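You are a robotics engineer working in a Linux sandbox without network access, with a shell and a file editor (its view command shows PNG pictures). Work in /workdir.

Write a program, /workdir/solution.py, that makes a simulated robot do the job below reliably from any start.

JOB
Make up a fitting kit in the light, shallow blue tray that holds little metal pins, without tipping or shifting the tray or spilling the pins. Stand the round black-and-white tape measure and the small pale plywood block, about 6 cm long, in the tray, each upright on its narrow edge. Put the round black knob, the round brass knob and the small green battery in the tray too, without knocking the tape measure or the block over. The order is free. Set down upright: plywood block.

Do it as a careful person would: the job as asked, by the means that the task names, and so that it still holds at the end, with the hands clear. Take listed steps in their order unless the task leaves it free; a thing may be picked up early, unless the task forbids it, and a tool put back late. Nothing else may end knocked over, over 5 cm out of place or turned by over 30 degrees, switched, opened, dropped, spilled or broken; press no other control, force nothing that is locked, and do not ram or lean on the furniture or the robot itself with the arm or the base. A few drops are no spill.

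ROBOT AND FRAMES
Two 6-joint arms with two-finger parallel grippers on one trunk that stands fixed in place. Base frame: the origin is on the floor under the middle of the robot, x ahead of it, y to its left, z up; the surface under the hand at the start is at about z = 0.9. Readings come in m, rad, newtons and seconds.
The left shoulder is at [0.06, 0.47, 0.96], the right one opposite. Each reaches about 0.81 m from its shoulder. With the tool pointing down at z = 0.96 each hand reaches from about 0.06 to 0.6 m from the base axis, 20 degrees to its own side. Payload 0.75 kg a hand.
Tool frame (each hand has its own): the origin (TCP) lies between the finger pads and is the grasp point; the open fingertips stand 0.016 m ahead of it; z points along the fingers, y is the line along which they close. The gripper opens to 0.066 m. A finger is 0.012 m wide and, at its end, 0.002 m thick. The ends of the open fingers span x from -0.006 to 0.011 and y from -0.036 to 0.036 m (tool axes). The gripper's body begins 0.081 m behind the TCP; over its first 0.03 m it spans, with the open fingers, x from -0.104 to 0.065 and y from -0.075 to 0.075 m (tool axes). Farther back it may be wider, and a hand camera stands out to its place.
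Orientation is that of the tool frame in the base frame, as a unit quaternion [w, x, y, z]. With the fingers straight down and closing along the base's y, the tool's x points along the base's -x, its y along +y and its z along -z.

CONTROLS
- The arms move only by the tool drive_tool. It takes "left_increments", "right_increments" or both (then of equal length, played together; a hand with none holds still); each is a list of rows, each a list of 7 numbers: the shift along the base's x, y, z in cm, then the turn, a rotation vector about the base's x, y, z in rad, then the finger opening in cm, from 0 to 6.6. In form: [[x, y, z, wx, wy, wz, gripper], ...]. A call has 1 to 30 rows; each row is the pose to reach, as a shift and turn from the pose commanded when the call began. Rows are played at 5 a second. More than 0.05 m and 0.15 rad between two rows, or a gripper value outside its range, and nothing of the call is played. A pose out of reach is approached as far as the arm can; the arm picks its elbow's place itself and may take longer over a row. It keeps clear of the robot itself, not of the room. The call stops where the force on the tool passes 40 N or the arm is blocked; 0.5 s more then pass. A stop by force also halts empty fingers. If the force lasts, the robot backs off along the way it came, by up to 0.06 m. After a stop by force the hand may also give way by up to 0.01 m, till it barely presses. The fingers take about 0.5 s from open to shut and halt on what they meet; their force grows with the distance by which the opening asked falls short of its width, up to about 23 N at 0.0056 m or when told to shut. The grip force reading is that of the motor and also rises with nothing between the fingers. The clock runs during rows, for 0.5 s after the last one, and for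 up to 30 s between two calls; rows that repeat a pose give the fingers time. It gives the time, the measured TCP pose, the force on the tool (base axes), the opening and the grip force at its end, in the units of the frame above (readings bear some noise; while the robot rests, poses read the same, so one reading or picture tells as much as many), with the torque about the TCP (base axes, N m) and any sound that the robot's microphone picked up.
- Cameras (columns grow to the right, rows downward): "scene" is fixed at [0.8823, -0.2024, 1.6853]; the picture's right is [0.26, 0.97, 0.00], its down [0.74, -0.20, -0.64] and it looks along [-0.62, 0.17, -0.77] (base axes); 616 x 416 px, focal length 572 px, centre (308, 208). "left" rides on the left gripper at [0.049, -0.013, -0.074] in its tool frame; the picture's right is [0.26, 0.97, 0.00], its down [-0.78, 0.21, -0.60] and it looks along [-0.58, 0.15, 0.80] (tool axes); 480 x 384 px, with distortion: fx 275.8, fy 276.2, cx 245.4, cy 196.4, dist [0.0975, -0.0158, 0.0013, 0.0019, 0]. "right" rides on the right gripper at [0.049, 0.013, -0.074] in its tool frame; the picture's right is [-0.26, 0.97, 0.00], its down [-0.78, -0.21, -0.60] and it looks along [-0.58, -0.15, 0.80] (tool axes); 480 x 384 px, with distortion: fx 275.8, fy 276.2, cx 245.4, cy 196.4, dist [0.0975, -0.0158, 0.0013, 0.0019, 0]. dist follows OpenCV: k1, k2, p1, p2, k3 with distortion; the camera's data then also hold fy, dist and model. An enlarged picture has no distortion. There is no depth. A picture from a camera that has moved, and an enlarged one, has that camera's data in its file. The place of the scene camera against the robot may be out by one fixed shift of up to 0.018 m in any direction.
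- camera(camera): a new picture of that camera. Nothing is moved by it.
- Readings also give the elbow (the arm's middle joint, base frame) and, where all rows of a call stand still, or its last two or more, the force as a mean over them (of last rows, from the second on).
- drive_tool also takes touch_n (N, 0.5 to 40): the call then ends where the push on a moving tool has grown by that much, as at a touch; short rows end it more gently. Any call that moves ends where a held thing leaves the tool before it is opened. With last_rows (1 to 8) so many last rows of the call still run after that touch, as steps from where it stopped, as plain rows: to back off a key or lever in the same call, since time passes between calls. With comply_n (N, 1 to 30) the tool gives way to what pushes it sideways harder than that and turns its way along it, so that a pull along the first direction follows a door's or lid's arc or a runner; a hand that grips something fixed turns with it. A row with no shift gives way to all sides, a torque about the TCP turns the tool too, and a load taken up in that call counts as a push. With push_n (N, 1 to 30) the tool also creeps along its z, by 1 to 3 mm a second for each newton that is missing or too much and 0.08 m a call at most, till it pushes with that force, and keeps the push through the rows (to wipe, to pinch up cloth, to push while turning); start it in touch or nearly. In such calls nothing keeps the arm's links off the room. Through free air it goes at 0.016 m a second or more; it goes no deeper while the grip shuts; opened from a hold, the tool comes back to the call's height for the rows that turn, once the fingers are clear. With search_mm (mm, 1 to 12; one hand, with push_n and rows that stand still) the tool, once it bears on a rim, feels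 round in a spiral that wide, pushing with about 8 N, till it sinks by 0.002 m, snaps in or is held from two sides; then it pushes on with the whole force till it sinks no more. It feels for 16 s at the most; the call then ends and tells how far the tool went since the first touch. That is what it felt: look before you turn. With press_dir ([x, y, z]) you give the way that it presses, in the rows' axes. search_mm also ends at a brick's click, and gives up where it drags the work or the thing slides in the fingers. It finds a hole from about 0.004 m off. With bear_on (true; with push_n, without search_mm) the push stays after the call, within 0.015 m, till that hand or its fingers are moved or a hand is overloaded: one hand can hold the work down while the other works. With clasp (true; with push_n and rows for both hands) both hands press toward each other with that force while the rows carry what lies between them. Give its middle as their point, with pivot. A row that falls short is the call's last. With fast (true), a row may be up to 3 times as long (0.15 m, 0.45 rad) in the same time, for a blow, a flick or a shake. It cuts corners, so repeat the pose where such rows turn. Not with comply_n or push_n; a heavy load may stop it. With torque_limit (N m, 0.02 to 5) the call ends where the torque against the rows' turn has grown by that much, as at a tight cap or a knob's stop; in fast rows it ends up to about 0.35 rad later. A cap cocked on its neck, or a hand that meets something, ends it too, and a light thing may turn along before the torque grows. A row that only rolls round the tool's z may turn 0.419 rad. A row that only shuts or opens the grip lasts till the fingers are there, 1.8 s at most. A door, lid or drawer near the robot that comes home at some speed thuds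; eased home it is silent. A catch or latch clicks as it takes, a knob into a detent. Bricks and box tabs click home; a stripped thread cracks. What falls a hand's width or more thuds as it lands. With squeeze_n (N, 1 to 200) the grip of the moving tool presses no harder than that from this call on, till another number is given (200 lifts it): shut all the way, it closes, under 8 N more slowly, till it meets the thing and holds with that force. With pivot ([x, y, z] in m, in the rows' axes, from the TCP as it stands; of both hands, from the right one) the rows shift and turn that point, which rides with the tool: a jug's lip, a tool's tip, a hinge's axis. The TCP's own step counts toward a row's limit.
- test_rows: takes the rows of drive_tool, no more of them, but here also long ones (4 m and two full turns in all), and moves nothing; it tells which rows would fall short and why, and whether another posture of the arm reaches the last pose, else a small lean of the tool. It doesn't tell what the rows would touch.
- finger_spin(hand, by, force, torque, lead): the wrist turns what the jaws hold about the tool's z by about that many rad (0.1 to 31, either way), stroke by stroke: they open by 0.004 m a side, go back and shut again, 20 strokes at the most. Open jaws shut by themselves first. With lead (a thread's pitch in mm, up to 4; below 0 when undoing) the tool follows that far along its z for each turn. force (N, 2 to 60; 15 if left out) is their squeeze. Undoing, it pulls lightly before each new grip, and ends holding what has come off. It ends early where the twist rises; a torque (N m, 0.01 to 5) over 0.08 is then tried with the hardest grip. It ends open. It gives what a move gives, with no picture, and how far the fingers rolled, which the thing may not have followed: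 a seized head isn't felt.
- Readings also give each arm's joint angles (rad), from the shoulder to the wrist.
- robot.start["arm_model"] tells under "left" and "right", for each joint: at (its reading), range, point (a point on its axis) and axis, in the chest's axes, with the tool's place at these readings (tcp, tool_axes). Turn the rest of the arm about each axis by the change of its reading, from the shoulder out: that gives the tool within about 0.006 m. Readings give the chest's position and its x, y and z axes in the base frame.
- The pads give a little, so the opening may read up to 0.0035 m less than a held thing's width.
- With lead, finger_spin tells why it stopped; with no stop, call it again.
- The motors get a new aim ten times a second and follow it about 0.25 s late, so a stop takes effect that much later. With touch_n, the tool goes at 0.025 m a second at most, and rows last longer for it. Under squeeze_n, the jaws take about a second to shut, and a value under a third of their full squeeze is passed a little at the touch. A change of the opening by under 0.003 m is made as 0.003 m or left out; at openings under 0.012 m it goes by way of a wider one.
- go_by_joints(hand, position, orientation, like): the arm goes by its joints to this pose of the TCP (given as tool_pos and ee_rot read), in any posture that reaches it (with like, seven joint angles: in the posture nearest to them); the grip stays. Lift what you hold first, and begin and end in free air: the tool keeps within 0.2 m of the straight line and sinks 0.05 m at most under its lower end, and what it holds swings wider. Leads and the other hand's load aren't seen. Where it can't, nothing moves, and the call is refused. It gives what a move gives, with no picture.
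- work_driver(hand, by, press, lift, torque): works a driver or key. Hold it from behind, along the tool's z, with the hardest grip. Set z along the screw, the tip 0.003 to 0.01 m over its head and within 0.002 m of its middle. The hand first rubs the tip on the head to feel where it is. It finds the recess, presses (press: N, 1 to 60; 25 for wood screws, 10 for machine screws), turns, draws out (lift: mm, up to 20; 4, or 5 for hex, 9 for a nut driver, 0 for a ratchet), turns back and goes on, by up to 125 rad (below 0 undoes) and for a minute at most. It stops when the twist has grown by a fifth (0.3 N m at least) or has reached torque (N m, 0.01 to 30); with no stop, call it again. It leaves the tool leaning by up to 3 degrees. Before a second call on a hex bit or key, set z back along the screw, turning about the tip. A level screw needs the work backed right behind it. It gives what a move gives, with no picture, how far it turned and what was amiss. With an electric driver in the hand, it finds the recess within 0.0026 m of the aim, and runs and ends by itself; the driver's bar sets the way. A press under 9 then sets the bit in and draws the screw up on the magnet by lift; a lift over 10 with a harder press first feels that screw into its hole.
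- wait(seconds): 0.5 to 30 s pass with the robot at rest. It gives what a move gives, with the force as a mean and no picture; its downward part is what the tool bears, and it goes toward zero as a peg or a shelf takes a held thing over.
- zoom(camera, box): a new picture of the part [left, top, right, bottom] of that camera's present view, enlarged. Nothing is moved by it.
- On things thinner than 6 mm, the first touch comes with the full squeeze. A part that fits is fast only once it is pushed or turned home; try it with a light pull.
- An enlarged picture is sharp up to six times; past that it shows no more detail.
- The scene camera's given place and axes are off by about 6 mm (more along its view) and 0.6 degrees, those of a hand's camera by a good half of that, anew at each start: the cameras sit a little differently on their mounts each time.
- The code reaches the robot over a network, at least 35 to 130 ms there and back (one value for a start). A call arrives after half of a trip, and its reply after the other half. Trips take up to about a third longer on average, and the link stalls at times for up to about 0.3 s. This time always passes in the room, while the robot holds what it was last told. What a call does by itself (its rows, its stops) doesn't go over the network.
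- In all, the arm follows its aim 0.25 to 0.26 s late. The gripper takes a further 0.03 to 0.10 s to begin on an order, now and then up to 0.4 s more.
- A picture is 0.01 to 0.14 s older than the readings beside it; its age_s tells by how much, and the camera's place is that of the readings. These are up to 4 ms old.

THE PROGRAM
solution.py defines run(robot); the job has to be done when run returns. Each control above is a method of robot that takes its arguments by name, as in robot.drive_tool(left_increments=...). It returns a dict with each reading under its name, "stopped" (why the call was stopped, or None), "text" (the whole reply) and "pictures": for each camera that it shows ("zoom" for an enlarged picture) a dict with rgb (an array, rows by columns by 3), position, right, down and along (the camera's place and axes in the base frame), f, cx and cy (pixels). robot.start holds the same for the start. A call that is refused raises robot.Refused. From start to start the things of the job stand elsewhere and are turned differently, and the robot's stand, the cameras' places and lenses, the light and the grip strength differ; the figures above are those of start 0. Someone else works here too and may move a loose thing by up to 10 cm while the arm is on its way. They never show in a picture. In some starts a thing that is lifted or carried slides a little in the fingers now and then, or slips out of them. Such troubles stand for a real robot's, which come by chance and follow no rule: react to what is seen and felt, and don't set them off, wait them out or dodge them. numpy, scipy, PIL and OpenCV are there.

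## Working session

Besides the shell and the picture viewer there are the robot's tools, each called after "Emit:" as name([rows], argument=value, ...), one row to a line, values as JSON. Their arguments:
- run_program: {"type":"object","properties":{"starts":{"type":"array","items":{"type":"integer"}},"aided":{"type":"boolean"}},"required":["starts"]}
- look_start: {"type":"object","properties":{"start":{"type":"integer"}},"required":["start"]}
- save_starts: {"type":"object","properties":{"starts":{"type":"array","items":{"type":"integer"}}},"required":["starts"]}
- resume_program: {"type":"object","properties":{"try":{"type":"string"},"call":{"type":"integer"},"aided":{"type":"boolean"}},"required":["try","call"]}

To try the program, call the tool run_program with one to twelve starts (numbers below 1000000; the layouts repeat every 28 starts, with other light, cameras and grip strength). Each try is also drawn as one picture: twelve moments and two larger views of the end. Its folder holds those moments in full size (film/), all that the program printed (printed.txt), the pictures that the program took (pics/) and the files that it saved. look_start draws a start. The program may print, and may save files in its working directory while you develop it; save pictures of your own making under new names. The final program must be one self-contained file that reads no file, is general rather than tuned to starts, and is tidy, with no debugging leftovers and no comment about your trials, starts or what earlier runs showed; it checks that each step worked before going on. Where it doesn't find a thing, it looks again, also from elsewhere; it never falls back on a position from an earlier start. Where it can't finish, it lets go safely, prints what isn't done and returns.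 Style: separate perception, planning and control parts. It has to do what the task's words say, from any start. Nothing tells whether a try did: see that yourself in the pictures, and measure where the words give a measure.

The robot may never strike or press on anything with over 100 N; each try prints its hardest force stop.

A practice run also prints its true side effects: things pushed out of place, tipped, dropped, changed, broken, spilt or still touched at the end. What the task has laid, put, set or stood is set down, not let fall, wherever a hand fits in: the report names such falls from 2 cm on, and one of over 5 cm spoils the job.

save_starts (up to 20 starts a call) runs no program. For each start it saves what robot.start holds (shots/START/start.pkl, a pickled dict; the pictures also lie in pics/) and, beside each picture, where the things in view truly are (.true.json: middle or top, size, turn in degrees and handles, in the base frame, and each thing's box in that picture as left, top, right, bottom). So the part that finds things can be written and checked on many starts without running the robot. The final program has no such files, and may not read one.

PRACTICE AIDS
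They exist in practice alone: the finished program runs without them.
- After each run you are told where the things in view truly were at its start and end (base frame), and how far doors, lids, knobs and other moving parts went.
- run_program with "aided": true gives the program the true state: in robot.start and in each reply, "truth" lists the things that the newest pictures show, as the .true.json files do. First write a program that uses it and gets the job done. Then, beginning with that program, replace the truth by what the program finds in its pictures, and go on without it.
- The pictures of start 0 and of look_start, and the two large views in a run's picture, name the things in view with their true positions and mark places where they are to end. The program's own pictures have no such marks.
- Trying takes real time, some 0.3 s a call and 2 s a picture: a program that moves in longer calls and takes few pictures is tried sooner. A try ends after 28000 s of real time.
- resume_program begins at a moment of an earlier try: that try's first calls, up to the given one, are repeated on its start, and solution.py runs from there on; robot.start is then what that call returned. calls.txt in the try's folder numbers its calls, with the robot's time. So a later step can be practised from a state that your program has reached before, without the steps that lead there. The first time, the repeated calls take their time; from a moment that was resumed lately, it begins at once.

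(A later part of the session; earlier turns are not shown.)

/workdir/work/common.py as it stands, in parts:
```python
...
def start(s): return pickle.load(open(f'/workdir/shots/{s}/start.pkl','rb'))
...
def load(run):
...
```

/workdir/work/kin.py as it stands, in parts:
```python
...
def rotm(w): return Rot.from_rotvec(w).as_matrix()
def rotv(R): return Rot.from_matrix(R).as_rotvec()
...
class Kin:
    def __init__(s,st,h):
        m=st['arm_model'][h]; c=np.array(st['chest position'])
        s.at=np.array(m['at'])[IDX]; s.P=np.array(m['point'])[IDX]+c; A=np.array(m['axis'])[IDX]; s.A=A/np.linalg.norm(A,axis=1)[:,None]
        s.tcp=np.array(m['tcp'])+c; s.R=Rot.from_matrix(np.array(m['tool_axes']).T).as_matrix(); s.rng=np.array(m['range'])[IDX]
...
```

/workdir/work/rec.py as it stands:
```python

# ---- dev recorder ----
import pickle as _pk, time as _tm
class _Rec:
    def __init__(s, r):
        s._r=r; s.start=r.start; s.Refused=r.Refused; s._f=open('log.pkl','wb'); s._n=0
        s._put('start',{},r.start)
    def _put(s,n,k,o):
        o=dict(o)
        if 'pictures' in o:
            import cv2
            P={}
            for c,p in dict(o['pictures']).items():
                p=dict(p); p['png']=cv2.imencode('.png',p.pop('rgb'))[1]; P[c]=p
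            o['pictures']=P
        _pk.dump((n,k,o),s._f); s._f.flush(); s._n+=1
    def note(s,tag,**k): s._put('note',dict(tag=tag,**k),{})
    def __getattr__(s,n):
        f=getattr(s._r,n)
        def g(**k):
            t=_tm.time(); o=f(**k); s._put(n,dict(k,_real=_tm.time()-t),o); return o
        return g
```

```bash
cd /workdir/work; cat > lagfit.py <<'E'
from common import *; from kin import *
from scipy.optimize import least_squares
np.set_printoptions(linewidth=220,suppress=True,precision=1)
L=load('003'); st=L[0][2]
for h in ('left','right'):
    K=Kin(st,h); D=[]
    for n,k,o in L:
        if n=='drive_tool' and h+'_increments' in k:
            q=np.array(o[h+'_joint angles'])[IDX]; a,B,P,A=K.fk(q,True); c=a-B[:,2]*.2
            D.append((np.array(k[h+'_increments']),q,np.cross(A,c-P)@o[h+'_wrist_force']+A@o[h+'_wrist_torque']))
    C=np.array([5,7,4.4,25,11,40])*1e-3
    def f(x,show=False):
        p,R=K.fk(K.at+x[:6]); E=[]
        for rows,q,tau in D:
            r=rows[-1]; p=p+r[:3]/100; R=rotm(r[3:6])@R
            a,B=K.fk(q+x[6:12]-C*tau)
            e=np.r_[(p-a)*1000,np.degrees(rotv(R@B.T))*4]
            E.append(e)
            if show and np.abs(r[:6]).max()>0: print(e[:3],e[3:]/4,'q',q.round(2).tolist())
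        return np.r_[np.ravel(E),x*20]
    r=least_squares(f,np.zeros(12)); print(h,np.degrees(r.x)); f(r.x,True)
    print('raw'); f(np.zeros(12),True)
E
python3 lagfit.py
```

```text
left [ 1.1 -1.9  1.1 -0.  -0.7  0.1  0.8 -2.   1.1  0.1 -0.3 -0.1]
[ 0.5  1.2 -0. ] [0.2 0.4 0.1] q [0.46, -0.26, 1.64, 0.0, 1.77, 0.46]
[-0.4 -1.4  0.2] [-0.3 -0.3  0. ] q [0.73, 0.14, 1.32, 0.0, 1.69, 0.73]
[-0.9 -1.   1.1] [-0.3 -0.4  0.2] q [0.74, 0.2, 1.45, 0.0, 1.48, 0.95]
[-0.1  0.2  1.1] [-0.2  0.2 -0.2] q [0.69, 0.21, 1.48, 0.02, 1.46, -0.67]
[-0.1 -0.3 -1.3] [-0.4  0.1 -0.2] q [0.48, 0.02, 1.89, 0.49, 0.99, -1.1]
[-0.8  3.4  0.9] [0.1 0.2 0.1] q [0.43, 0.13, 1.52, 0.03, 1.5, -0.94]
[-0.4 -0.5 -0.5] [ 0.2  0.1 -0.4] q [0.44, 0.2, 1.62, 0.02, 1.35, -1.58]
[-2.2 -2.3 -1.9] [-0.5 -0.1  0.1] q [0.96, 0.44, 0.86, 0.02, 1.84, 0.17]
[-1.6 -0.1 -2.1] [-0.5 -0.  -0.1] q [0.92, 0.52, 0.93, 0.02, 1.69, 0.14]
[ 1.6  0.5 -1.9] [-0.2 -0.5  0.2] q [0.91, 0.52, 1.07, -0.01, 1.32, 0.12]
[ 0.7  0.4 -0.3] [-0.4 -0.6  0.1] q [0.91, 0.48, 1.3, -0.06, 0.89, 0.15]
[-0.7 -0.7  3.8] [-0.5 -0.4  0.3] q [1.08, 0.7, 0.61, -0.23, 1.7, 1.03]
[1.3 2.1 2.7] [-0.3 -0.7 -0.2] q [0.72, 0.58, 0.8, 0.22, 1.61, -0.82]
raw
[ 1.7  0.3 -5.5] [0.8 0.1 0.1] q [0.46, -0.26, 1.64, 0.0, 1.77, 0.46]
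[ 0.5 -2.1 -0.7] [ 0.1 -0.4  0. ] q [0.73, 0.14, 1.32, 0.0, 1.69, 0.73]
[ 0.8 -2.7  0.9] [-0.2 -0.2  0.2] q [0.74, 0.2, 1.45, 0.0, 1.48, 0.95]
[ 1.8 -1.9  0.8] [-0.1 -1.7 -0.1] q [0.69, 0.21, 1.48, 0.02, 1.46, -0.67]
[ 1.4 -2.8 -2.6] [-0.1 -1.5  0.5] q [0.48, 0.02, 1.89, 0.49, 0.99, -1.1]
[ 1.4 -0.1 -0. ] [ 0.5 -2.   0.2] q [0.43, 0.13, 1.52, 0.03, 1.5, -0.94]
[ 2.7 -4.5 -1. ] [-0.3 -2.5 -0.3] q [0.44, 0.2, 1.62, 0.02, 1.35, -1.58]
[-1.5 -2.2 -0. ] [-0.1 -1.1  0.1] q [0.96, 0.44, 0.86, 0.02, 1.84, 0.17]
[-0.5 -1.6  0.5] [-0.1 -1.1 -0.1] q [0.92, 0.52, 0.93, 0.02, 1.69, 0.14]
[ 2.5 -1.7  1.6] [-0.  -1.3  0.5] q [0.91, 0.52, 1.07, -0.01, 1.32, 0.12]
[ 1.3 -2.1  3.7] [-0.4 -1.2  0.6] q [0.91, 0.48, 1.3, -0.06, 0.89, 0.15]
[ 0.4 -2.2  8.1] [-0.6 -0.1  0.5] q [1.08, 0.7, 0.61, -0.23, 1.7, 1.03]
[ 2.  -1.1  6.6] [-0.5 -2.6  0.1] q [0.72, 0.58, 0.8, 0.22, 1.61, -0.82]
right [ 0.3 -0.9 -0.5 -0.   0.4 -0.   0.3 -1.2 -0.1 -0.1  0.2  0. ]
[-0.5  1.4  1.3] [0.4 0.1 0.6] q [0.96, 0.44, 0.89, 0.01, 1.83, 0.18]
[-0.3  1.6 -0.7] [ 0.  -0.1  0.3] q [0.92, 0.5, 0.96, 0.01, 1.67, 0.14]
[0.5 0.8 1.4] [ 0.1 -0.3  0.1] q [0.91, 0.51, 1.09, -0.02, 1.31, 0.13]
[-1.1  1.   0.6] [ 0.3 -0.3 -0. ] q [0.91, 0.47, 1.31, -0.06, 0.88, 0.15]
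[ 0.4 -0.7  2.5] [ 0.  -0.1 -0.3] q [1.08, 0.71, 0.58, -0.23, 1.72, 1.03]
[-0.1  0.4  1.2] [ 0.2 -0.4  0.3] q [0.72, 0.58, 0.81, 0.21, 1.6, -0.82]
[ 1.3 -1.5 -1.2] [-0.2  0.2 -0.5] q [0.67, 0.28, 1.23, 0.01, 1.65, 0.66]
[-0.4  0.2 -2.7] [-0.3  0.5 -0.2] q [0.55, 0.23, 1.43, 0.0, 1.5, 0.83]
[-0.1 -0.9  0.1] [-0.   0.2  0.2] q [0.35, 0.18, 1.56, 0.01, 1.42, 0.35]
[ 0.  -0.1  0.4] [0.2 0.  0.3] q [0.27, 0.17, 1.59, 0.02, 1.43, -1.0]
[ 0.3 -2.2 -1.8] [ 0.3  0.3 -0. ] q [0.04, 0.03, 1.92, 0.56, 1.12, -1.46]
[ 0.   0.1 -0.6] [ 0.1  0.2 -0.1] q [0.28, 0.07, 1.51, 0.01, 1.56, 0.27]
[-0.7  1.2  0.3] [-0.1  0.2 -0.2] q [0.92, 0.12, 1.52, 0.0, 1.51, 0.92]
[ 0.8 -0.8  0.1] [ 0.1  0.1 -0.1] q [0.91, 0.17, 1.63, 0.0, 1.33, 0.91]
[-0.3  0.7  0.3] [-0.  -0.2 -0. ] q [1.18, 0.06, 1.96, -0.57, 1.02, 1.46]
[ 0.1 -0.1 -1. ] [-0.4  0.4  0.1] q [0.78, 0.08, 1.34, 0.01, 1.73, -0.53]
[ 0.  -1.3 -0.2] [ 0.1  0.2 -0.4] q [0.46, -0.26, 1.65, 0.01, 1.76, 0.45]
raw
[0.1 1.8 3.6] [ 0.3 -0.8  0.5] q [0.96, 0.44, 0.89, 0.01, 1.83, 0.18]
[0.9 3.2 2.2] [-0.1 -0.9  0.2] q [0.92, 0.5, 0.96, 0.01, 1.67, 0.14]
[1.9 3.1 5.2] [ 0.  -1.1 -0.1] q [0.91, 0.51, 1.09, -0.02, 1.31, 0.13]
[0.5 3.9 5.1] [ 0.3 -1.  -0.4] q [0.91, 0.47, 1.31, -0.06, 0.88, 0.15]
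[1.4 0.5 6.6] [ 0.4 -0.1 -0.6] q [1.08, 0.71, 0.58, -0.23, 1.72, 1.03]
[0.6 2.4 4.9] [ 0.2 -2.   0.1] q [0.72, 0.58, 0.81, 0.21, 1.6, -0.82]
[ 2.1 -0.   0.3] [-0.3 -0.1 -0.6] q [0.67, 0.28, 1.23, 0.01, 1.65, 0.66]
[ 1.2  2.5 -1.5] [-0.3  0.3 -0.3] q [0.55, 0.23, 1.43, 0.0, 1.5, 0.83]
[2.1 2.  0.9] [-0.5 -0.3  0.2] q [0.35, 0.18, 1.56, 0.01, 1.42, 0.35]
[2.3 2.8 1.1] [-0.5 -1.6  0.3] q [0.27, 0.17, 1.59, 0.02, 1.43, -1.0]
[ 2.9  1.1 -1.8] [-0.5 -1.2 -0.3] q [0.04, 0.03, 1.92, 0.56, 1.12, -1.46]
[ 1.2  2.6 -0.2] [-0.5 -0.3 -0.2] q [0.28, 0.07, 1.51, 0.01, 1.56, 0.27]
[0.8 2.5 1.1] [-0.   0.  -0.2] q [0.92, 0.12, 1.52, 0.0, 1.51, 0.92]
[3.1 1.6 1. ] [ 0.2 -0.1 -0.2] q [0.91, 0.17, 1.63, 0.0, 1.33, 0.91]
[2.4 3.4 0.8] [ 0.5 -0.1 -0.5] q [1.18, 0.06, 1.96, -0.57, 1.02, 1.46]
[ 0.4  0.3 -0.7] [-0.5 -1.   0.1] q [0.78, 0.08, 1.34, 0.01, 1.73, -0.53]
[-0.1 -0.4 -2.3] [-0.2 -0.3 -0.5] q [0.46, -0.26, 1.65, 0.01, 1.76, 0.45]
```

```bash
cd /workdir; mkdir -p src; cat > src/00_head.py <<'E'
"""Make up a fitting kit: five small things go into the blue pin tray.

Perception  fits the known outlines of the tray and of the things to the pictures, and solves for
            their places together with the errors of the cameras and of the arms' readings.
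Planning    shares out the bare part of the tray's floor, and looks for grasps and paths that are
            within reach and clear of everything else.
Control     drives the soft joints through their friction, picks, carries and sets down, and
            checks every step.
"""
from dataclasses import dataclass, field

import cv2
import numpy as np
from scipy import ndimage
from scipy.spatial import ConvexHull
from scipy.spatial.transform import Rotation

MM = 1e-3
DEG = np.pi / 180
UP = np.array([0.0, 0.0, 1.0])
HANDS = ("left", "right")
BENCH_Z = 0.9
FULL_OPENING = 66 * MM


# ======================================================================================
# Geometry. A pose is a 4 x 4 matrix; a twist is a shift followed by a rotation vector.
# ======================================================================================

def rotation(vector):
    return cv2.Rodrigues(np.asarray(vector, float))[0]


def rotation_vector(matrix):
    skew = 0.5 * np.array([matrix[2, 1] - matrix[1, 2], matrix[0, 2] - matrix[2, 0], matrix[1, 0] - matrix[0, 1]])
    sine, cosine = np.sqrt(skew @ skew), 0.5 * (np.trace(matrix) - 1)
    if cosine < -0.9:
        return Rotation.from_matrix(matrix).as_rotvec()
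    return skew * (np.arctan2(sine, cosine) / sine if sine > 1e-9 else 1.0)


def turn_about(axis, angle):
    """Rotation matrices about coordinate axis 0, 1 or 2, for one angle or an array of them."""
    angle = np.asarray(angle, float)
    first, second = (axis + 1) % 3, (axis + 2) % 3
    matrix = np.zeros(angle.shape + (3, 3))
    matrix[..., axis, axis] = 1
    matrix[..., first, first] = matrix[..., second, second] = np.cos(angle)
    matrix[..., second, first] = np.sin(angle)
    matrix[..., first, second] = -np.sin(angle)
    return matrix


def make_pose(position=(0, 0, 0), axes=np.eye(3)):
    position, axes = np.asarray(position, float), np.asarray(axes, float)
    pose = np.zeros(np.broadcast_shapes(position.shape[:-1], axes.shape[:-2]) + (4, 4))
    pose[..., :3, :3], pose[..., :3, 3], pose[..., 3, 3] = axes, position, 1
    return pose


def inverse(pose):
    axes = np.swapaxes(pose[..., :3, :3], -1, -2)
    return make_pose(-(axes @ pose[..., :3, 3:])[..., 0], axes)


def transform(pose, points):
    return points @ np.swapaxes(pose[..., :3, :3], -1, -2) + pose[..., None, :3, 3]


def shifted(pose, shift):
    return make_pose(pose[..., :3, 3] + shift, pose[..., :3, :3])


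def twisted(pose, twist):
    """The pose shifted, and turned about its own origin, along the axes of its parent frame."""
    return make_pose(pose[:3, 3] + twist[:3], rotation(twist[3:6]) @ pose[:3, :3])


def twist_between(start, end):
    return np.concatenate([end[:3, 3] - start[:3, 3], rotation_vector(end[:3, :3] @ start[:3, :3].T)])


def cross_matrix(v):
    return np.array([[0, -v[2], v[1]], [v[2], 0, -v[0]], [-v[1], v[0], 0]])


def length(vectors):
    return np.linalg.norm(vectors, axis=-1)


def wrapped(angle, period=2 * np.pi):
    return (angle + period / 2) % period - period / 2


def grid(*ranges):
    """All combinations of the given values, one to a row."""
    return np.stack(np.meshgrid(*ranges, indexing="ij"), -1).reshape(-1, len(ranges))


class Kinematics:
    """Closed-form kinematics of one arm: waist, shoulder, elbow and a spherical wrist."""

    MOVING = [0, 1, 3, 4, 5, 6]
    AXES = [2, 1, 1, 2, 1, 2]

    def __init__(self, start, hand):
        model = start["arm_model"][hand]
        at, points, axes, limits = (np.array(model[key])[self.MOVING] for key in ("at", "point", "axis", "range"))
        points = np.vstack([points, model["tcp"]]) + start["chest position"]
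        for joint in range(6):
            back = rotation(-at[joint] * axes[joint] / length(axes[joint]))
            points[joint + 1:] = (points[joint + 1:] - points[joint]) @ back.T + points[joint]
            axes[joint + 1:] = axes[joint + 1:] @ back.T
        self.signs = np.sign(axes[np.arange(6), self.AXES])
        self.limits = np.sort(limits * self.signs[:, None], axis=1)
        self.shoulder = points[1]
        self.upper_arm = (points[2] - points[1]) * [1, 0, 1]
        self.forearm = length(points[4] - points[2])
        self.hand = length(points[6] - points[4])
        self.straight = np.arctan2(self.upper_arm[0], self.upper_arm[2])

    def from_reading(self, angles):
        return np.array(angles)[self.MOVING] * self.signs

    def chain(self, joints):
        """The tool's pose, and a point on the axis and the axis of each joint."""
        frames = [np.eye(3)]
        for axis, angle in zip(self.AXES, joints):
            frames.append(frames[-1] @ turn_about(axis, angle))
        elbow = self.shoulder + frames[2] @ self.upper_arm
        wrist = elbow + frames[3][:, 2] * self.forearm
        points = np.array([self.shoulder, self.shoulder, elbow, wrist, wrist, wrist])
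        axes = np.array([frame[:, axis] for frame, axis in zip(frames[1:], self.AXES)])
        return make_pose(wrist + frames[6][:, 2] * self.hand, frames[6]), points, axes

    def forward(self, joints):
        return self.chain(joints)[0]

    def solve(self, poses):
        """Elbow-up joint angles for one or many tool poses; out of reach, the elbow comes out straight."""
        wrist = poses[..., :3, 3] - poses[..., :3, 2] * self.hand - self.shoulder
        upper = length(self.upper_arm)
        cosine = (length(wrist) ** 2 - upper ** 2 - self.forearm ** 2) / (2 * upper * self.forearm)
        bend = np.arccos(np.clip(cosine, -1, 1))
        waist = np.arctan2(wrist[..., 1], wrist[..., 0])
        shoulder = (np.arctan2(length(wrist[..., :2]), wrist[..., 2]) - self.straight
                    - np.arctan2(self.forearm * np.sin(bend), upper + self.forearm * np.cos(bend)))
        elbow = bend + self.straight
        rest = turn_about(1, -shoulder - elbow) @ turn_about(2, -waist) @ poses[..., :3, :3]
        return np.stack([waist, shoulder, elbow, np.arctan2(rest[..., 1, 2], rest[..., 0, 2]),
                         np.arccos(np.clip(rest[..., 2, 2], -1, 1)), np.arctan2(rest[..., 2, 1], -rest[..., 2, 0])], -1)

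    def slack(self, poses):
        """How far (rad) the poses are from joint limits and singular postures; below 0 they won't do."""
        joints = self.solve(poses)
        low = np.maximum(self.limits[:, 0] + 0.08, [-1.6, -1.2, self.straight + 0.22, -1.7, 0.3, -np.pi])
        high = np.minimum(self.limits[:, 1] - 0.08, [1.6, 1.2, 2.7, 1.7, np.pi, np.pi])
        return np.minimum(joints - low, high - joints).min(-1)


def tool_axes(heading, lean):
    """Tool axes with the fingers down, leaning by `lean` toward `heading`; the camera looks that way."""
    return turn_about(2, heading) @ turn_about(1, np.pi - np.asarray(lean))
E
cat > work/arm0.py <<'E'


class Arm:
    GIVE = np.array([5, 7, 4.4, 25, 11, 40]) * 1e-3
    def __init__(self, robot, hand):
        self.robot, self.hand = robot, hand
        self.kin = Kinematics(robot.start, hand)
        self.opening = FULL_OPENING
        self.read(robot.start)
        self.aim = self.joints.copy()

    def read(self, reply):
        h = self.hand
        w, x, y, z = reply[h + "_ee_rot"]
        self.joints = self.kin.from_reading(reply[h + "_joint angles"])
        self.pose, points, axes = self.kin.chain(self.joints)
        force = np.array(reply.get(h + "_mean force", reply[h + "_wrist_force"]))
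        self.felt_lag = -self.GIVE * (np.cross(axes, points[4] - points) @ force + axes @ reply[h + "_wrist_torque"])

    def dead_band(self, joints):
        _, points, _ = self.kin.chain(joints)
        reach = length(points[4, :2] - points[0, :2])
        return -np.array([3, 5 + 52 * reach, 10, 3, 4.5, 3]) * 1e-3, np.array([3, 13, 8, 3, 4.5, 3]) * 1e-3

    def move(self, goal, speed=0.15, opening=None, relax=True):
        if opening is not None: self.opening = opening
        twist = twist_between(self.pose, goal)
        n = int(max(1, np.ceil(length(twist[:3]) / (speed / 5)), np.ceil(length(twist[3:]) / 0.11)))
        path = self.kin.solve(np.array([twisted(self.pose, twist * (i + 1) / n) for i in range(n)]))
        aims, last, lead = [], self.joints, np.zeros(6)
        for q in path:
            low, high = self.dead_band(q)
            moving = np.abs(q - last) > 1e-3
            lead = np.where(moving, np.where(q > last, high, low), lead)
            last = np.where(moving, q, last)
            aims.append(q + lead)
        aims += [aims[-1]] + ([path[-1]] if relax else [])
        while aims:
            part, aims = aims[:30], aims[30:]
            origin = self.kin.forward(self.aim)
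            rows = [[*(twist_between(origin, self.kin.forward(q)) * [100, 100, 100, 1, 1, 1]), self.opening * 100 - 1e-9 * (self.opening > 0)] for q in part]
            reply = self.robot.drive_tool(**{self.hand + "_increments": np.array(rows).tolist()})
            self.aim = part[-1]
        q0 = self.joints
        self.read(reply)
        self.robot.note('move', hand=self.hand, q0=q0, goal=path[-1], q=self.joints, aim=self.aim, felt=self.felt_lag, lead=lead, relax=relax, err=twist_between(goal, self.pose), n=n)
        trust = np.clip(0.25 + 2 * np.abs(self.joints - q0).max(), 0, 1) if not reply["stopped"] else 1
        self.aim = self.aim + trust * (self.joints + self.felt_lag - self.aim)
        return reply
E
cat > work/ex3.py <<'E'


def run(robot):
    r=_Rec(robot)
    T={t['name']:t for t in robot.start['truth'] if 'centre' in t}
    rng=np.random.default_rng(int(T['hardware tray']['yaw'])+500)
    arms={h:Arm(r,h) for h in HANDS}
    p=robot.start['pictures']['scene']
    def uv(X):
        d=np.array(X)-p['position']; return np.array([d@p['right'],d@p['down']])/(d@p['along'])*p['f']+[p['cx'],p['cy']]
    def zoom(c,k):
        w,h=616/k,416/k; x=np.clip(c[0]-w/2,0,616-w); y=np.clip(c[1]-h/2,0,416-h)
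        r.zoom(camera='scene',box=[int(x),int(y),int(x+w),int(y+h)])
    park={h:make_pose([.30,s*.60,1.12],tool_axes(0,0)) for h,s in zip(HANDS,(1,-1))}
    for n in ['tape measure','black knob','cabinet knob','plywood sample','fresh battery']: zoom(uv(T[n]['centre']),5)
    zoom(uv(T['hardware tray']['centre']),2.7)
    for y in (-.33,0,.33): zoom(uv([.45,y,.92]),2)
    for h in HANDS: arms[h].move(park[h])
    r.camera(camera='scene')
    tray=np.array(T['hardware tray']['centre'])
    for h in HANDS:
        a=arms[h]
        def go(P,pic=True):
            k=rng.random()<.4
            a.move(P,relax=not k); a.move(P)
            if pic: r.camera(camera=h)
        def ok(P):
            tw=twist_between(a.pose,P)
            Ps=np.array([twisted(a.pose,tw*s) for s in np.linspace(.1,1,10)])
            return a.kin.slack(Ps).min()>.05 and np.abs(np.diff(a.kin.solve(Ps),axis=0)).max()<.6
        done=0
        for i in range(3000):
            b=np.arctan2(*(tray-a.kin.shoulder)[1::-1])+rng.uniform(-1.3,1.3); d=rng.uniform(.03,.3)
            pos=np.r_[tray[:2]-d*np.array([np.cos(b),np.sin(b)]),rng.uniform(1.02,1.12)]
            lean=np.clip(np.arctan2(d+.06,pos[2]-.86)-.5+rng.uniform(-.2,.2),-.15,.6)
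            P=make_pose(pos,tool_axes(b+(-.2 if h=='left' else .2),lean))
            if pos[0]>.24 and length(pos[:2]-a.kin.shoulder[:2])>.3 and ok(P):
                go(P); done+=1
                if done==1:
                    for g in (0,.018,.032,.048,.066): a.move(P,opening=g); a.move(P); r.camera(camera=h)
                if done==16: break
        for n in (['plywood sample','fresh battery'] if h=='left' else ['tape measure','black knob','cabinet knob']):
            c=np.array(T[n]['centre']); done=0
            for i in range(300):
                b=np.arctan2(*(c-a.kin.shoulder)[1::-1])+rng.uniform(-1.5,1.5); d=rng.uniform(0,.04); lean=rng.uniform(0,.3)
                P=make_pose(np.r_[c[:2]-(d+lean*.1)*np.array([np.cos(b),np.sin(b)]),1.01],tool_axes(b,lean))
                if ok(P):
                    go(P); done+=1
                    if done==2: break
        a.move(shifted(a.pose,[0,0,.04])); a.move(park[h])
E
cat src/00_head.py work/arm0.py work/ex3.py work/rec.py > solution.py; cd work; python3 -c "
import sys; sys.path.insert(0,'..')
from common import *; from solution import *
st=start(0)
for h in HANDS:
    K=Kinematics(st,h); q=K.from_reading(st[h+'_joint angles']); P=K.forward(q); print(q,P.round(4),st[h+'_tool_pos'],K.solve(P),K.slack(P),K.signs)
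print(tool_axes(0,.3))
"
```

```text
[-1.052  0.319  0.93  -0.     1.904 -1.051] [[-1.0000e+00  1.0000e-03 -5.7000e-03  2.7480e-01]
 [ 1.0000e-03  1.0000e+00  9.9000e-03  9.4000e-02]
 [ 5.7000e-03  9.9000e-03 -9.9990e-01  1.1214e+00]
 [ 0.0000e+00  0.0000e+00  0.0000e+00  1.0000e+00]] [0.2749, 0.094, 1.1212] [-1.05200000e+00  3.19000000e-01  9.30000000e-01 -8.58530237e-17
  1.90400000e+00 -1.05100000e+00] 0.21511000000000013 [-1.  1.  1. -1.  1. -1.]
[0.869 0.148 1.058 0.003 1.946 0.867] [[-1.     -0.0031 -0.0089  0.3059]
 [-0.0031  1.     -0.0061 -0.1784]
 [ 0.0089 -0.0061 -0.9999  1.1552]
 [ 0.      0.      0.      1.    ]] [0.306, -0.1783, 1.1554] [0.869 0.148 1.058 0.003 1.946 0.867] 0.17310999999999965 [1. 1. 1. 1. 1. 1.]
[[-0.95533649  0.          0.29552021]
 [ 0.          1.          0.        ]
 [-0.29552021  0.         -0.95533649]]
```

Emit:
run_program(starts=[1,2,3,5,6,14,16,27], aided=true)

```text
start 1: the program ran to its end; ended at 210 s after 172 calls; force stops 0; side effects: none; picture: runs/005_start1/film.png
truly, at the start (base frame, m): tape measure middle [0.456, -0.129, 0.933], turned 137.0 degrees; hardware tray top [0.435, 0.091, 0.903], turned 37.0 degrees; plywood sample middle [0.479, 0.25, 0.925], turned 94.0 degrees; fresh battery middle [0.408, 0.314, 0.908], turned 81.0 degrees; hardware tray middle [0.435, 0.091, 0.917], turned 39.0 degrees; black knob middle [0.433, -0.227, 0.916], turned 36.0 degrees; cabinet knob middle [0.54, -0.331, 0.916], turned 120.0 degrees; shelf pin middle [0.367, 0.057, 0.906], turned 35.0 degrees; shelf pin middle [0.395, 0.077, 0.906], turned 34.0 degrees; shelf pin middle [0.384, 0.034, 0.906], turned 36.0 degrees; shelf pin middle [0.412, 0.055, 0.906], turned 11.0 degrees; shelf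 pin middle [0.439, 0.076, 0.906], turned 63.0 degrees; shelf pin middle [0.467, 0.096, 0.906], turned 63.0 degrees; shelf pin middle [0.456, 0.053, 0.906], turned 53.0 degrees; shelf pin middle [0.495, 0.117, 0.906], turned 39.0 degrees; shelf pin middle [0.484, 0.074, 0.906], turned 55.0 degrees
truly, at the end (base frame, m): tape measure middle [0.456, -0.129, 0.933], turned 137.0 degrees; hardware tray top [0.435, 0.091, 0.903], turned 37.0 degrees; plywood sample middle [0.479, 0.25, 0.925], turned 94.0 degrees; fresh battery middle [0.408, 0.314, 0.908], turned 81.0 degrees; hardware tray middle [0.435, 0.091, 0.917], turned 39.0 degrees; black knob middle [0.433, -0.227, 0.916], turned 36.0 degrees; cabinet knob middle [0.54, -0.331, 0.916], turned 120.0 degrees; small drawer front middle [0.45, 0.74, 0.909], turned 180.0 degrees; face frame rail middle [0.51, -0.675, 0.909], turned -90.0 degrees; face frame rail middle [0.51, -0.75, 0.909], turned -90.0 degrees; wood screw middle [0.647, -0.46, 0.927], slid to 0.0 (shut 0.0, open 0.014); oak block middle [0.67, 0.74, 0.932], turned -180.0 degrees
truly, parts that move: wood screw slides from 0 (shut) to 14 (open) mm: 0 at the start, 0 to 0 on the way, 0 at the end

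start 2: the program ran to its end; ended at 216 s after 172 calls; force stops 0; side effects: none; picture: runs/005_start2/film.png
truly, at the start (base frame, m): tape measure middle [0.563, -0.113, 0.933], turned -180.0 degrees; hardware tray top [0.524, 0.054, 0.903], turned 118.0 degrees; plywood sample middle [0.395, 0.236, 0.925], turned -46.0 degrees; fresh battery middle [0.501, 0.417, 0.908], turned -124.0 degrees; hardware tray middle [0.524, 0.054, 0.917], turned 120.0 degrees; black knob middle [0.37, -0.113, 0.916], turned -25.0 degrees; cabinet knob middle [0.32, -0.218, 0.916], turned -106.0 degrees; face frame rail middle [0.46, -0.675, 0.909], turned -90.0 degrees; shelf pin middle [0.507, 0.117, 0.906], turned 120.0 degrees; face frame rail middle [0.46, -0.75, 0.909], turned -90.0 degrees; shelf pin middle [0.532, 0.13, 0.906], turned 146.0 degrees; shelf pin middle [0.524, 0.086, 0.906], turned 144.0 degrees; shelf pin middle [0.548, 0.1, 0.906], turned 137.0 degrees; shelf pin middle [0.54, 0.056, 0.906], turned 144.0 degrees; shelf pin middle [0.532, 0.012, 0.906], turned 115.0 degrees; shelf pin middle [0.565, 0.069, 0.906], turned 134.0 degrees
truly, at the end (base frame, m): tape measure middle [0.563, -0.113, 0.933], turned -180.0 degrees; hardware tray top [0.524, 0.054, 0.903], turned 118.0 degrees; plywood sample middle [0.395, 0.236, 0.925], turned -46.0 degrees; fresh battery middle [0.501, 0.417, 0.908], turned -124.0 degrees; hardware tray middle [0.524, 0.054, 0.917], turned 120.0 degrees; black knob middle [0.406, -0.075, 0.916], turned -17.0 degrees; cabinet knob middle [0.32, -0.218, 0.916], turned -106.0 degrees; face frame rail middle [0.46, -0.675, 0.909], turned -90.0 degrees; small drawer front middle [0.4, 0.74, 0.909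], turned 180.0 degrees; face frame rail middle [0.46, -0.75, 0.909], turned -90.0 degrees; oak block middle [0.62, 0.74, 0.932], turned -180.0 degrees; wood screw middle [0.595, -0.34, 0.927], slid to 0.0 (shut 0.0, open 0.014); drawer side middle [0.595, -0.34, 0.913], turned 91.0 degrees
truly, parts that move: wood screw slides from 0 (shut) to 14 (open) mm: 0 at the start, 0 to 0 on the way, 0 at the end

start 3: the program ran to its end; ended at 215 s after 172 calls; force stops 0; side effects: none; picture: runs/005_start3/film.png
truly, at the start (base frame, m): tape measure middle [0.393, -0.128, 0.933], turned -155.0 degrees; hardware tray top [0.534, 0.054, 0.903], turned 99.0 degrees; plywood sample middle [0.383, 0.337, 0.925], turned -38.0 degrees; fresh battery middle [0.456, 0.263, 0.908], turned -16.0 degrees; hardware tray middle [0.534, 0.054, 0.917], turned 101.0 degrees; black knob middle [0.386, -0.194, 0.916], turned 94.0 degrees; cabinet knob middle [0.436, -0.332, 0.916], turned 139.0 degrees; shelf pin middle [0.532, -0.022, 0.906], turned 97.0 degrees; shelf pin middle [0.539, 0.119, 0.906], turned 100.0 degrees; shelf pin middle [0.527, 0.012, 0.906], turned 96.0 degrees; shelf pin middle [0.545, 0.085, 0.906], turned 124.0 degrees; shelf pin middle [0.55, 0.051, 0.906], turned 124.0 degrees; shelf pin middle [0.56, -0.018, 0.906], turned 98.0 degrees; shelf pin middle [0.567, 0.123, 0.906], turned 127.0 degrees; shelf pin middle [0.555, 0.016, 0.906], turned 73.0 degrees; shelf pin middle [0.572, 0.089, 0.906], turned 117.0 degrees
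truly, at the end (base frame, m): tape measure middle [0.393, -0.128, 0.933], turned -155.0 degrees; hardware tray top [0.534, 0.054, 0.903], turned 99.0 degrees; plywood sample middle [0.383, 0.337, 0.925], turned -38.0 degrees; fresh battery middle [0.456, 0.263, 0.908], turned -16.0 degrees; hardware tray middle [0.534, 0.054, 0.917], turned 101.0 degrees; black knob middle [0.386, -0.194, 0.916], turned 94.0 degrees; cabinet knob middle [0.436, -0.332, 0.916], turned 139.0 degrees; face frame rail middle [0.46, -0.625, 0.909], turned -90.0 degrees; face frame rail middle [0.46, -0.7, 0.909], turned -90.0 degrees; small drawer front middle [0.4, 0.79, 0.909], turned 180.0 degrees; oak block middle [0.62, 0.79, 0.932], turned -180.0 degrees; bored cabinet door middle [0.64, 0.4, 0.909], turned -90.0 degrees
truly, parts that move: wood screw slides from 0 (shut) to 14 (open) mm: 0 at the start, 0 to 0 on the way, 0 at the end

start 5: the program ran to its end; ended at 209 s after 172 calls; force stops 0; side effects: none; picture: runs/005_start5/film.png
truly, at the start (base frame, m): tape measure middle [0.514, -0.19, 0.933], turned -125.0 degrees; hardware tray top [0.39, 0.019, 0.903], turned 56.0 degrees; plywood sample middle [0.526, 0.169, 0.925], turned -84.0 degrees; fresh battery middle [0.523, 0.281, 0.908], turned -142.0 degrees; hardware tray middle [0.39, 0.019, 0.917], turned 58.0 degrees; black knob middle [0.442, -0.207, 0.916], turned -17.0 degrees; cabinet knob middle [0.466, -0.275, 0.916], turned -72.0 degrees; shelf pin middle [0.357, -0.007, 0.906], turned 53.0 degrees; shelf pin middle [0.337, -0.036, 0.906], turned 54.0 degrees; shelf pin middle [0.36, -0.051, 0.906], turned 55.0 degrees; shelf pin middle [0.399, 0.006, 0.906], turned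 82.0 degrees; shelf pin middle [0.419, 0.034, 0.906], turned 81.0 degrees; shelf pin middle [0.384, -0.067, 0.906], turned 33.0 degrees; shelf pin middle [0.438, 0.063, 0.906], turned 57.0 degrees; shelf pin middle [0.38, -0.023, 0.906], turned 30.0 degrees; shelf pin middle [0.403, -0.038, 0.906], turned 51.0 degrees
truly, at the end (base frame, m): tape measure middle [0.514, -0.19, 0.933], turned -125.0 degrees; hardware tray top [0.39, 0.019, 0.903], turned 56.0 degrees; plywood sample middle [0.526, 0.169, 0.925], turned -84.0 degrees; fresh battery middle [0.523, 0.281, 0.908], turned -142.0 degrees; hardware tray middle [0.39, 0.019, 0.917], turned 58.0 degrees; black knob middle [0.442, -0.207, 0.916], turned -17.0 degrees; cabinet knob middle [0.466, -0.275, 0.916], turned -72.0 degrees; small drawer front middle [0.45, 0.74, 0.909], turned 180.0 degrees; face frame rail middle [0.51, -0.675, 0.909], turned -90.0 degrees; face frame rail middle [0.51, -0.75, 0.909], turned -90.0 degrees; wood screw middle [0.647, -0.46, 0.927], slid to 0.0 (shut 0.0, open 0.014); oak block middle [0.67, 0.74, 0.932], turned -180.0 degrees
truly, parts that move: wood screw slides from 0 (shut) to 14 (open) mm: 0 at the start, 0 to 0 on the way, 0 at the end

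start 6: the program ran to its end; ended at 221 s after 172 calls; force stops 0; side effects: none; picture: runs/005_start6/film.png
truly, at the start (base frame, m): tape measure middle [0.39, -0.229, 0.933], turned -106.0 degrees; hardware tray top [0.449, 0.001, 0.903], turned -5.0 degrees; plywood sample middle [0.409, 0.195, 0.925], turned 42.0 degrees; fresh battery middle [0.495, 0.344, 0.908], turned 174.0 degrees; hardware tray middle [0.449, 0.001, 0.917], turned -3.0 degrees; black knob middle [0.331, -0.129, 0.916], turned 2.0 degrees; cabinet knob middle [0.301, -0.317, 0.916], turned 73.0 degrees; shelf pin middle [0.371, -0.036, 0.906], turned -27.0 degrees; shelf pin middle [0.376, 0.02, 0.906], turned -7.0 degrees; shelf pin middle [0.405, -0.039, 0.906], turned -9.0 degrees; shelf pin middle [0.373, -0.008, 0.906], turned -5.0 degrees; shelf pin middle [0.41, 0.017, 0.906], turned -8.0 degrees; shelf pin middle [0.44, -0.041, 0.906], turned 11.0 degrees; shelf pin middle [0.408, -0.011, 0.906], turned -30.0 degrees; shelf pin middle [0.442, -0.013, 0.906], turned 21.0 degrees; shelf pin middle [0.474, -0.044, 0.906], turned 14.0 degrees
truly, at the end (base frame, m): tape measure middle [0.39, -0.229, 0.933], turned -106.0 degrees; hardware tray top [0.449, 0.001, 0.903], turned -5.0 degrees; plywood sample middle [0.409, 0.195, 0.925], turned 42.0 degrees; fresh battery middle [0.495, 0.344, 0.908], turned 174.0 degrees; hardware tray middle [0.449, 0.001, 0.917], turned -3.0 degrees; black knob middle [0.331, -0.129, 0.916], turned 2.0 degrees; cabinet knob middle [0.301, -0.317, 0.916], turned 73.0 degrees; small drawer front middle [0.4, 0.69, 0.909], turned 180.0 degrees; face frame rail middle [0.46, -0.725, 0.909], turned -90.0 degrees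; face frame rail middle [0.46, -0.8, 0.909], turned -90.0 degrees; wood screw middle [0.597, -0.51, 0.927], slid to 0.0 (shut 0.0, open 0.014); oak block middle [0.62, 0.69, 0.932], turned -180.0 degrees; drawer side middle [0.595, -0.39, 0.913], turned 91.0 degrees
truly, parts that move: wood screw slides from 0 (shut) to 14 (open) mm: 0 at the start, 0 to 0 on the way, 0 at the end; digital caliper jaw slides from 0 (shut) to 130 (open) mm: 28 at the start, 28 to 28 on the way, 28 at the end

start 14: the program ran to its end; ended at 209 s after 172 calls; force stops 0; side effects: none; picture: runs/005_start14/film.png
truly, at the start (base frame, m): tape measure middle [0.331, -0.272, 0.933], turned 39.0 degrees; hardware tray top [0.393, -0.119, 0.903], turned 168.0 degrees; plywood sample middle [0.478, 0.187, 0.925], turned -151.0 degrees; fresh battery middle [0.347, 0.194, 0.908], turned -59.0 degrees; hardware tray middle [0.393, -0.119, 0.917], turned 170.0 degrees; black knob middle [0.406, -0.328, 0.916], turned 158.0 degrees; cabinet knob middle [0.445, -0.407, 0.916], turned -149.0 degrees; small drawer front middle [0.4, 0.69, 0.909], turned -180.0 degrees; shelf pin middle [0.43, -0.14, 0.906], turned 165.0 degrees; shelf pin middle [0.464, -0.147, 0.906], turned 166.0 degrees; shelf pin middle [0.368, -0.098, 0.906], turned -166.0 degrees; shelf pin middle [0.402, -0.105, 0.906], turned -166.0 degrees; shelf pin middle [0.334, -0.091, 0.906], turned 170.0 degrees; shelf pin middle [0.435, -0.112, 0.906], turned 143.0 degrees; shelf pin middle [0.469, -0.119, 0.906], turned 168.0 degrees; wood screw middle [0.593, -0.27, 0.927], slid to 0.0 (shut 0.0, open 0.014)
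truly, at the end (base frame, m): tape measure middle [0.331, -0.272, 0.933], turned 39.0 degrees; hardware tray top [0.393, -0.119, 0.903], turned 168.0 degrees; plywood sample middle [0.478, 0.187, 0.925], turned -151.0 degrees; fresh battery middle [0.347, 0.194, 0.908], turned -59.0 degrees; hardware tray middle [0.393, -0.119, 0.917], turned 170.0 degrees; black knob middle [0.406, -0.328, 0.916], turned 158.0 degrees; cabinet knob middle [0.445, -0.407, 0.916], turned -149.0 degrees; face frame rail middle [0.46, -0.725, 0.909], turned -90.0 degrees; face frame rail middle [0.46, -0.8, 0.909], turned -90.0 degrees; wood screw middle [0.597, -0.51, 0.927], slid to 0.0 (shut 0.0, open 0.014); drawer side middle [0.595, -0.39, 0.913], turned 91.0 degrees
truly, parts that move: wood screw slides from 0 (shut) to 14 (open) mm: 0 at the start, 0 to 0 on the way, 0 at the end

start 16: the program ran to its end; ended at 197 s after 172 calls; force stops 0; side effects: none; picture: runs/005_start16/film.png
truly, at the start (base frame, m): tape measure middle [0.583, -0.267, 0.933], turned 91.0 degrees; hardware tray top [0.52, 0.048, 0.903], turned -108.0 degrees; plywood sample middle [0.544, 0.238, 0.925], turned -27.0 degrees; fresh battery middle [0.567, 0.355, 0.908], turned -125.0 degrees; hardware tray middle [0.52, 0.048, 0.917], turned -106.0 degrees; black knob middle [0.519, -0.232, 0.916], turned 89.0 degrees; cabinet knob middle [0.416, -0.237, 0.916], turned -113.0 degrees; shelf pin middle [0.497, 0.025, 0.906], turned -83.0 degrees; shelf pin middle [0.508, 0.058, 0.906], turned -82.0 degrees; shelf pin middle [0.518, 0.091, 0.906], turned -134.0 degrees; shelf pin middle [0.486, -0.007, 0.906], turned -107.0 degrees; shelf pin middle [0.529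, 0.124, 0.906], turned -109.0 degrees; shelf pin middle [0.545, 0.082, 0.906], turned -111.0 degrees; face frame rail middle [0.56, -0.675, 0.909], turned -90.0 degrees; shelf pin middle [0.556, 0.115, 0.906], turned -110.0 degrees; face frame rail middle [0.56, -0.75, 0.909], turned -90.0 degrees
truly, at the end (base frame, m): tape measure middle [0.583, -0.267, 0.933], turned 91.0 degrees; hardware tray top [0.52, 0.048, 0.903], turned -108.0 degrees; plywood sample middle [0.544, 0.238, 0.925], turned -27.0 degrees; fresh battery middle [0.567, 0.355, 0.908], turned -125.0 degrees; hardware tray middle [0.52, 0.048, 0.917], turned -106.0 degrees; black knob middle [0.519, -0.232, 0.916], turned 89.0 degrees; cabinet knob middle [0.416, -0.237, 0.916], turned -113.0 degrees; small drawer front middle [0.5, 0.74, 0.909], turned 180.0 degrees; face frame rail middle [0.56, -0.675, 0.909], turned -90.0 degrees; face frame rail middle [0.56, -0.75, 0.909], turned -90.0 degrees
truly, parts that move: wood screw slides from 0 (shut) to 14 (open) mm: 0 at the start, 0 to 0 on the way, 0 at the end

start 27: the program ran to its end; ended at 205 s after 166 calls; force stops 0; side effects: none; picture: runs/005_start27/film.png
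truly, at the start (base frame, m): tape measure middle [0.523, -0.284, 0.933], turned -141.0 degrees; hardware tray top [0.46, 0.028, 0.903], turned 171.0 degrees; plywood sample middle [0.66, 0.117, 0.925], turned 90.0 degrees; fresh battery middle [0.358, 0.262, 0.908], turned -104.0 degrees; hardware tray middle [0.46, 0.028, 0.917], turned 173.0 degrees; black knob middle [0.37, -0.121, 0.916], turned -129.0 degrees; cabinet knob middle [0.386, -0.404, 0.916], turned 50.0 degrees; shelf pin middle [0.4, 0.053, 0.906], turned 172.0 degrees; shelf pin middle [0.405, 0.081, 0.906], turned -161.0 degrees; shelf pin middle [0.434, 0.048, 0.906], turned -164.0 degrees; shelf pin middle [0.439, 0.075, 0.906], turned -171.0 degrees; shelf pin middle [0.468, 0.042, 0.906], turned -164.0 degrees; shelf pin middle [0.473, 0.069, 0.906], turned -174.0 degrees; shelf pin middle [0.502, 0.036, 0.906], turned 145.0 degrees; shelf pin middle [0.498, 0.009, 0.906], turned 167.0 degrees; shelf pin middle [0.507, 0.064, 0.906], turned 166.0 degrees
truly, at the end (base frame, m): tape measure middle [0.523, -0.284, 0.933], turned -141.0 degrees; hardware tray top [0.46, 0.028, 0.903], turned 171.0 degrees; plywood sample middle [0.66, 0.117, 0.925], turned 90.0 degrees; fresh battery middle [0.358, 0.262, 0.908], turned -104.0 degrees; hardware tray middle [0.46, 0.028, 0.917], turned 173.0 degrees; black knob middle [0.37, -0.121, 0.916], turned -129.0 degrees; cabinet knob middle [0.386, -0.404, 0.916], turned 50.0 degrees; face frame rail middle [0.51, -0.725, 0.909], turned -90.0 degrees; face frame rail middle [0.51, -0.8, 0.909], turned -90.0 degrees; wood screw middle [0.647, -0.51, 0.927], slid to 0.0 (shut 0.0, open 0.014); oak block middle [0.67, 0.69, 0.932], turned -180.0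 degrees; wood screw middle [0.645, -0.39, 0.927], slid to 0.0 (shut 0.0, open 0.014)
truly, parts that move: wood screw slides from 0 (shut) to 14 (open) mm: 0 at the start, 0 to 0 on the way, 0 at the end
```

```bash
cd /workdir/work; cat > ctl.py <<'E'
import sys; sys.path.insert(0,'..')
from common import *; from solution import *
np.set_printoptions(linewidth=220,suppress=True,precision=1)
ALL=[]
for run in sorted(glob.glob('../runs/005_*')):
    L=load(run); M=[k for n,k,o in L if n=='note' and k['tag']=='move']
    big=np.array([m['err'] for m in M if m['n']>2]); sm=np.array([m['err'] for m in M if m['n']==1])
    f=lambda e:np.sqrt((e**2).mean(0))*[1e3,1e3,1e3,57,57,57]
    print(run[-8:],'big',f(big),'small',f(sm))
    for h in HANDS:
        K=Kinematics(L[0][2],h)
        for m in M:
            if m['hand']==h and m['n']>2:
                _,P,_=K.chain(m['q']); ALL.append((run,h,length(P[4,:2]-P[0,:2]),m))
for j in range(6):
    for sg in (-1,1):
        D=np.array([(r,(m['goal']+m['lead']-m['q'])[j]*1e3,m['felt'][j]*1e3,m['relax']) for _,h,r,m in ALL if np.sign(m['lead'][j])==sg and (m['goal']-m['q0'])[j]*sg>.06])
        N=D[D[:,3]==0]; c=np.polyfit(D[:,0],D[:,1],1); c2=np.polyfit(N[:,0],N[:,2],1)
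        print(j,sg,len(D),'lag',c,'mean %.1f sd %.1f'%(D[:,1].mean(),np.std(D[:,1]-np.polyval(c,D[:,0]))),'felt',c2,'mean %.1f sd %.1f'%(N[:,2].mean(),np.std(N[:,2]-np.polyval(c2,N[:,0]))))
for run in sorted(glob.glob('../runs/005_*')):
  for h in HANDS:
    print(run[-8:],h[0],np.array([np.median([m['felt'][j]*1e3 for a,b,r,m in ALL if a==run and b==h and not m['relax'] and np.sign(m['lead'][j])==sg] or [0]) for j in range(6) for sg in (-1,1)]),np.mean([m['felt']*1e3 for a,b,r,m in ALL if a==run and b==h and m['relax']],0))
E
python3 ctl.py
```

```text
5_start1 big [1.1 1.4 3.3 1.  1.  0.3] small [0.8 0.8 1.5 0.2 0.2 0.2]
_start14 big [1.1 1.1 3.1 0.9 0.9 0.3] small [0.7 0.7 1.5 0.2 0.2 0.2]
_start16 big [1.7 1.3 3.4 1.  0.8 0.2] small [0.8 0.9 1.9 0.2 0.2 0.2]
5_start2 big [1.2 1.8 4.7 1.  1.  0.3] small [0.9 0.9 2.6 0.3 0.3 0.2]
_start27 big [1.5 1.7 3.2 1.2 1.  0.3] small [0.8 1.  1.2 0.2 0.2 0.2]
5_start3 big [1.6 1.6 3.3 0.9 0.9 0.3] small [0.8 0.7 1.9 0.2 0.2 0.2]
5_start5 big [1.3 1.6 3.5 1.  1.  0.3] small [1.  1.  2.3 0.2 0.3 0.2]
5_start6 big [1.  0.9 2.5 1.  1.  0.3] small [0.8 0.9 1.1 0.2 0.2 0.2]
0 -1 156 lag [-6.4  7.3] mean 4.7 sd 6.4 felt [ 8.2 -4.8] mean -1.3 sd 1.0
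0 1 164 lag [ 15.9 -10.7] mean -4.1 sd 6.9 felt [0.7 1.4] mean 1.7 sd 1.2
1 -1 105 lag [-66.2   1. ] mean -23.1 sd 7.7 felt [-27.8 -12. ] mean -22.3 sd 2.1
1 1 138 lag [-138.6   61.6] mean -3.3 sd 17.8 felt [14.7  7. ] mean 13.9 sd 2.2
2 -1 151 lag [196.7 -78.2] mean 11.4 sd 33.3 felt [ 37.2 -24. ] mean -6.8 sd 3.0
2 1 107 lag [ 4.5 14.8] mean 16.4 sd 12.2 felt [-6.2  9.2] mean 6.9 sd 1.1
3 -1 140 lag [18.6  3.4] mean 11.3 sd 11.4 felt [-1.9 -1.9] mean -2.7 sd 0.9
3 1 136 lag [-19.2  -3.3] mean -11.2 sd 10.9 felt [3.6 1. ] mean 2.6 sd 1.3
4 -1 90 lag [ 42.4 -29.7] mean -14.2 sd 10.7 felt [ 18.9 -10.4] mean -3.5 sd 1.6
4 1 141 lag [-75.   15.7] mean -17.0 sd 21.2 felt [-1.5  4.5] mean 3.8 sd 1.0
5 -1 160 lag [-66.6  25.5] mean -1.6 sd 9.6 felt [-9.4  3.1] mean -0.9 sd 1.3
5 1 165 lag [ 89.  -33.8] mean 2.9 sd 11.8 felt [12.1 -4.5] mean 0.6 sd 1.2
5_start1 l [ -0.3   2.  -21.1  12.4  -8.9   8.6  -2.3   2.2  -4.9   4.7  -1.3   1.4] [-0.3  4.4 -2.4 -0.3  1.9  0.3]
5_start1 r [ -1.3   0.5 -22.6  14.1  -8.    8.5  -2.7   3.   -3.8   3.4  -2.1  -0.3] [ 0.5  1.6  1.   0.2 -1.2 -0.4]
_start14 l [ -0.4   1.3 -21.8  16.5  -6.1   6.8  -3.1   2.   -3.7   4.1  -2.3  -1.3] [-0.2  3.1 -0.5 -0.9  0.4  0. ]
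_start14 r [ -2.1   1.2 -24.4  12.6  -9.6   7.5  -2.1   2.4   0.3   3.3  -0.6   0.8] [-0.3 -1.4 -0.7  0.3 -0.3  0.2]
_start16 l [ -1.4   1.6 -21.1  14.1  -7.3   7.1  -3.4   3.1  -5.3   5.   -1.2   2.3] [ 0.7  2.9 -3.5 -0.2  2.  -0.5]
_start16 r [ -0.3   1.7 -22.6  12.1  -8.3   6.8  -2.1   2.7  -4.2   3.7  -1.3   1.6] [-0.2  3.4 -1.5  1.4  1.  -0.4]
5_start2 l [ -1.6   1.5 -20.1  11.6  -8.1   6.2  -2.2   2.1  -5.1   4.7  -0.3   0.7] [ 0.2  2.2 -0.1 -0.9  0.8  0.8]
5_start2 r [ -1.3   1.9 -18.4  13.6  -7.1   6.5  -3.6   3.7   0.8   3.8  -0.5  -1. ] [ 0.7  3.2 -2.3 -1.   0.2 -0.6]
_start27 l [ -2.6   2.  -20.3  12.4 -10.1   6.   -2.2   1.8  -4.9   4.5  -0.5   0.2] [ 0.3  3.2 -2.7 -0.1  0.4  0.2]
_start27 r [ -1.3   1.3 -22.6  13.3  -7.1   6.4  -3.4   3.3  -3.8   3.4  -0.    0.5] [-0.2  3.3 -0.5 -0.9 -0.1 -0.6]
5_start3 l [ -2.7   2.1 -22.5  14.3  -8.7   7.2  -2.4   2.6  -4.    3.8   0.2   0.7] [-0.1  4.9 -2.4 -0.2  1.9 -0.2]
5_start3 r [ -1.7   2.7 -23.4  14.1  -5.1   5.6  -3.1   2.3  -4.3   3.7   0.    2.5] [ 0.5  4.3 -1.7 -1.1  1.   0.1]
5_start5 l [ -0.4  -2.1 -22.   11.9  -6.5   5.7  -2.7   2.5  -3.6   3.   -1.9   1.6] [ 0.1  4.1 -2.1 -0.8  0.8  0.7]
5_start5 r [  0.1   2.  -24.2  14.4  -4.5   7.1  -2.5   3.5   2.3   5.1  -0.1   1.4] [-0.3  2.6 -1.3  1.4  0.7  0.2]
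5_start6 l [ -1.7   1.6 -23.1  13.6  -8.7   9.3  -4.1   2.6  -3.8   3.4  -0.1   1.4] [-0.5  1.6 -1.5  0.3 -0.6  0.1]
5_start6 r [ -1.4   1.1 -25.4  15.5  -9.2   7.5  -2.6   2.6  -3.8   3.4  -2.1  -0.4] [-0.6  3.6 -4.1  1.1  1.8 -0.3]
```

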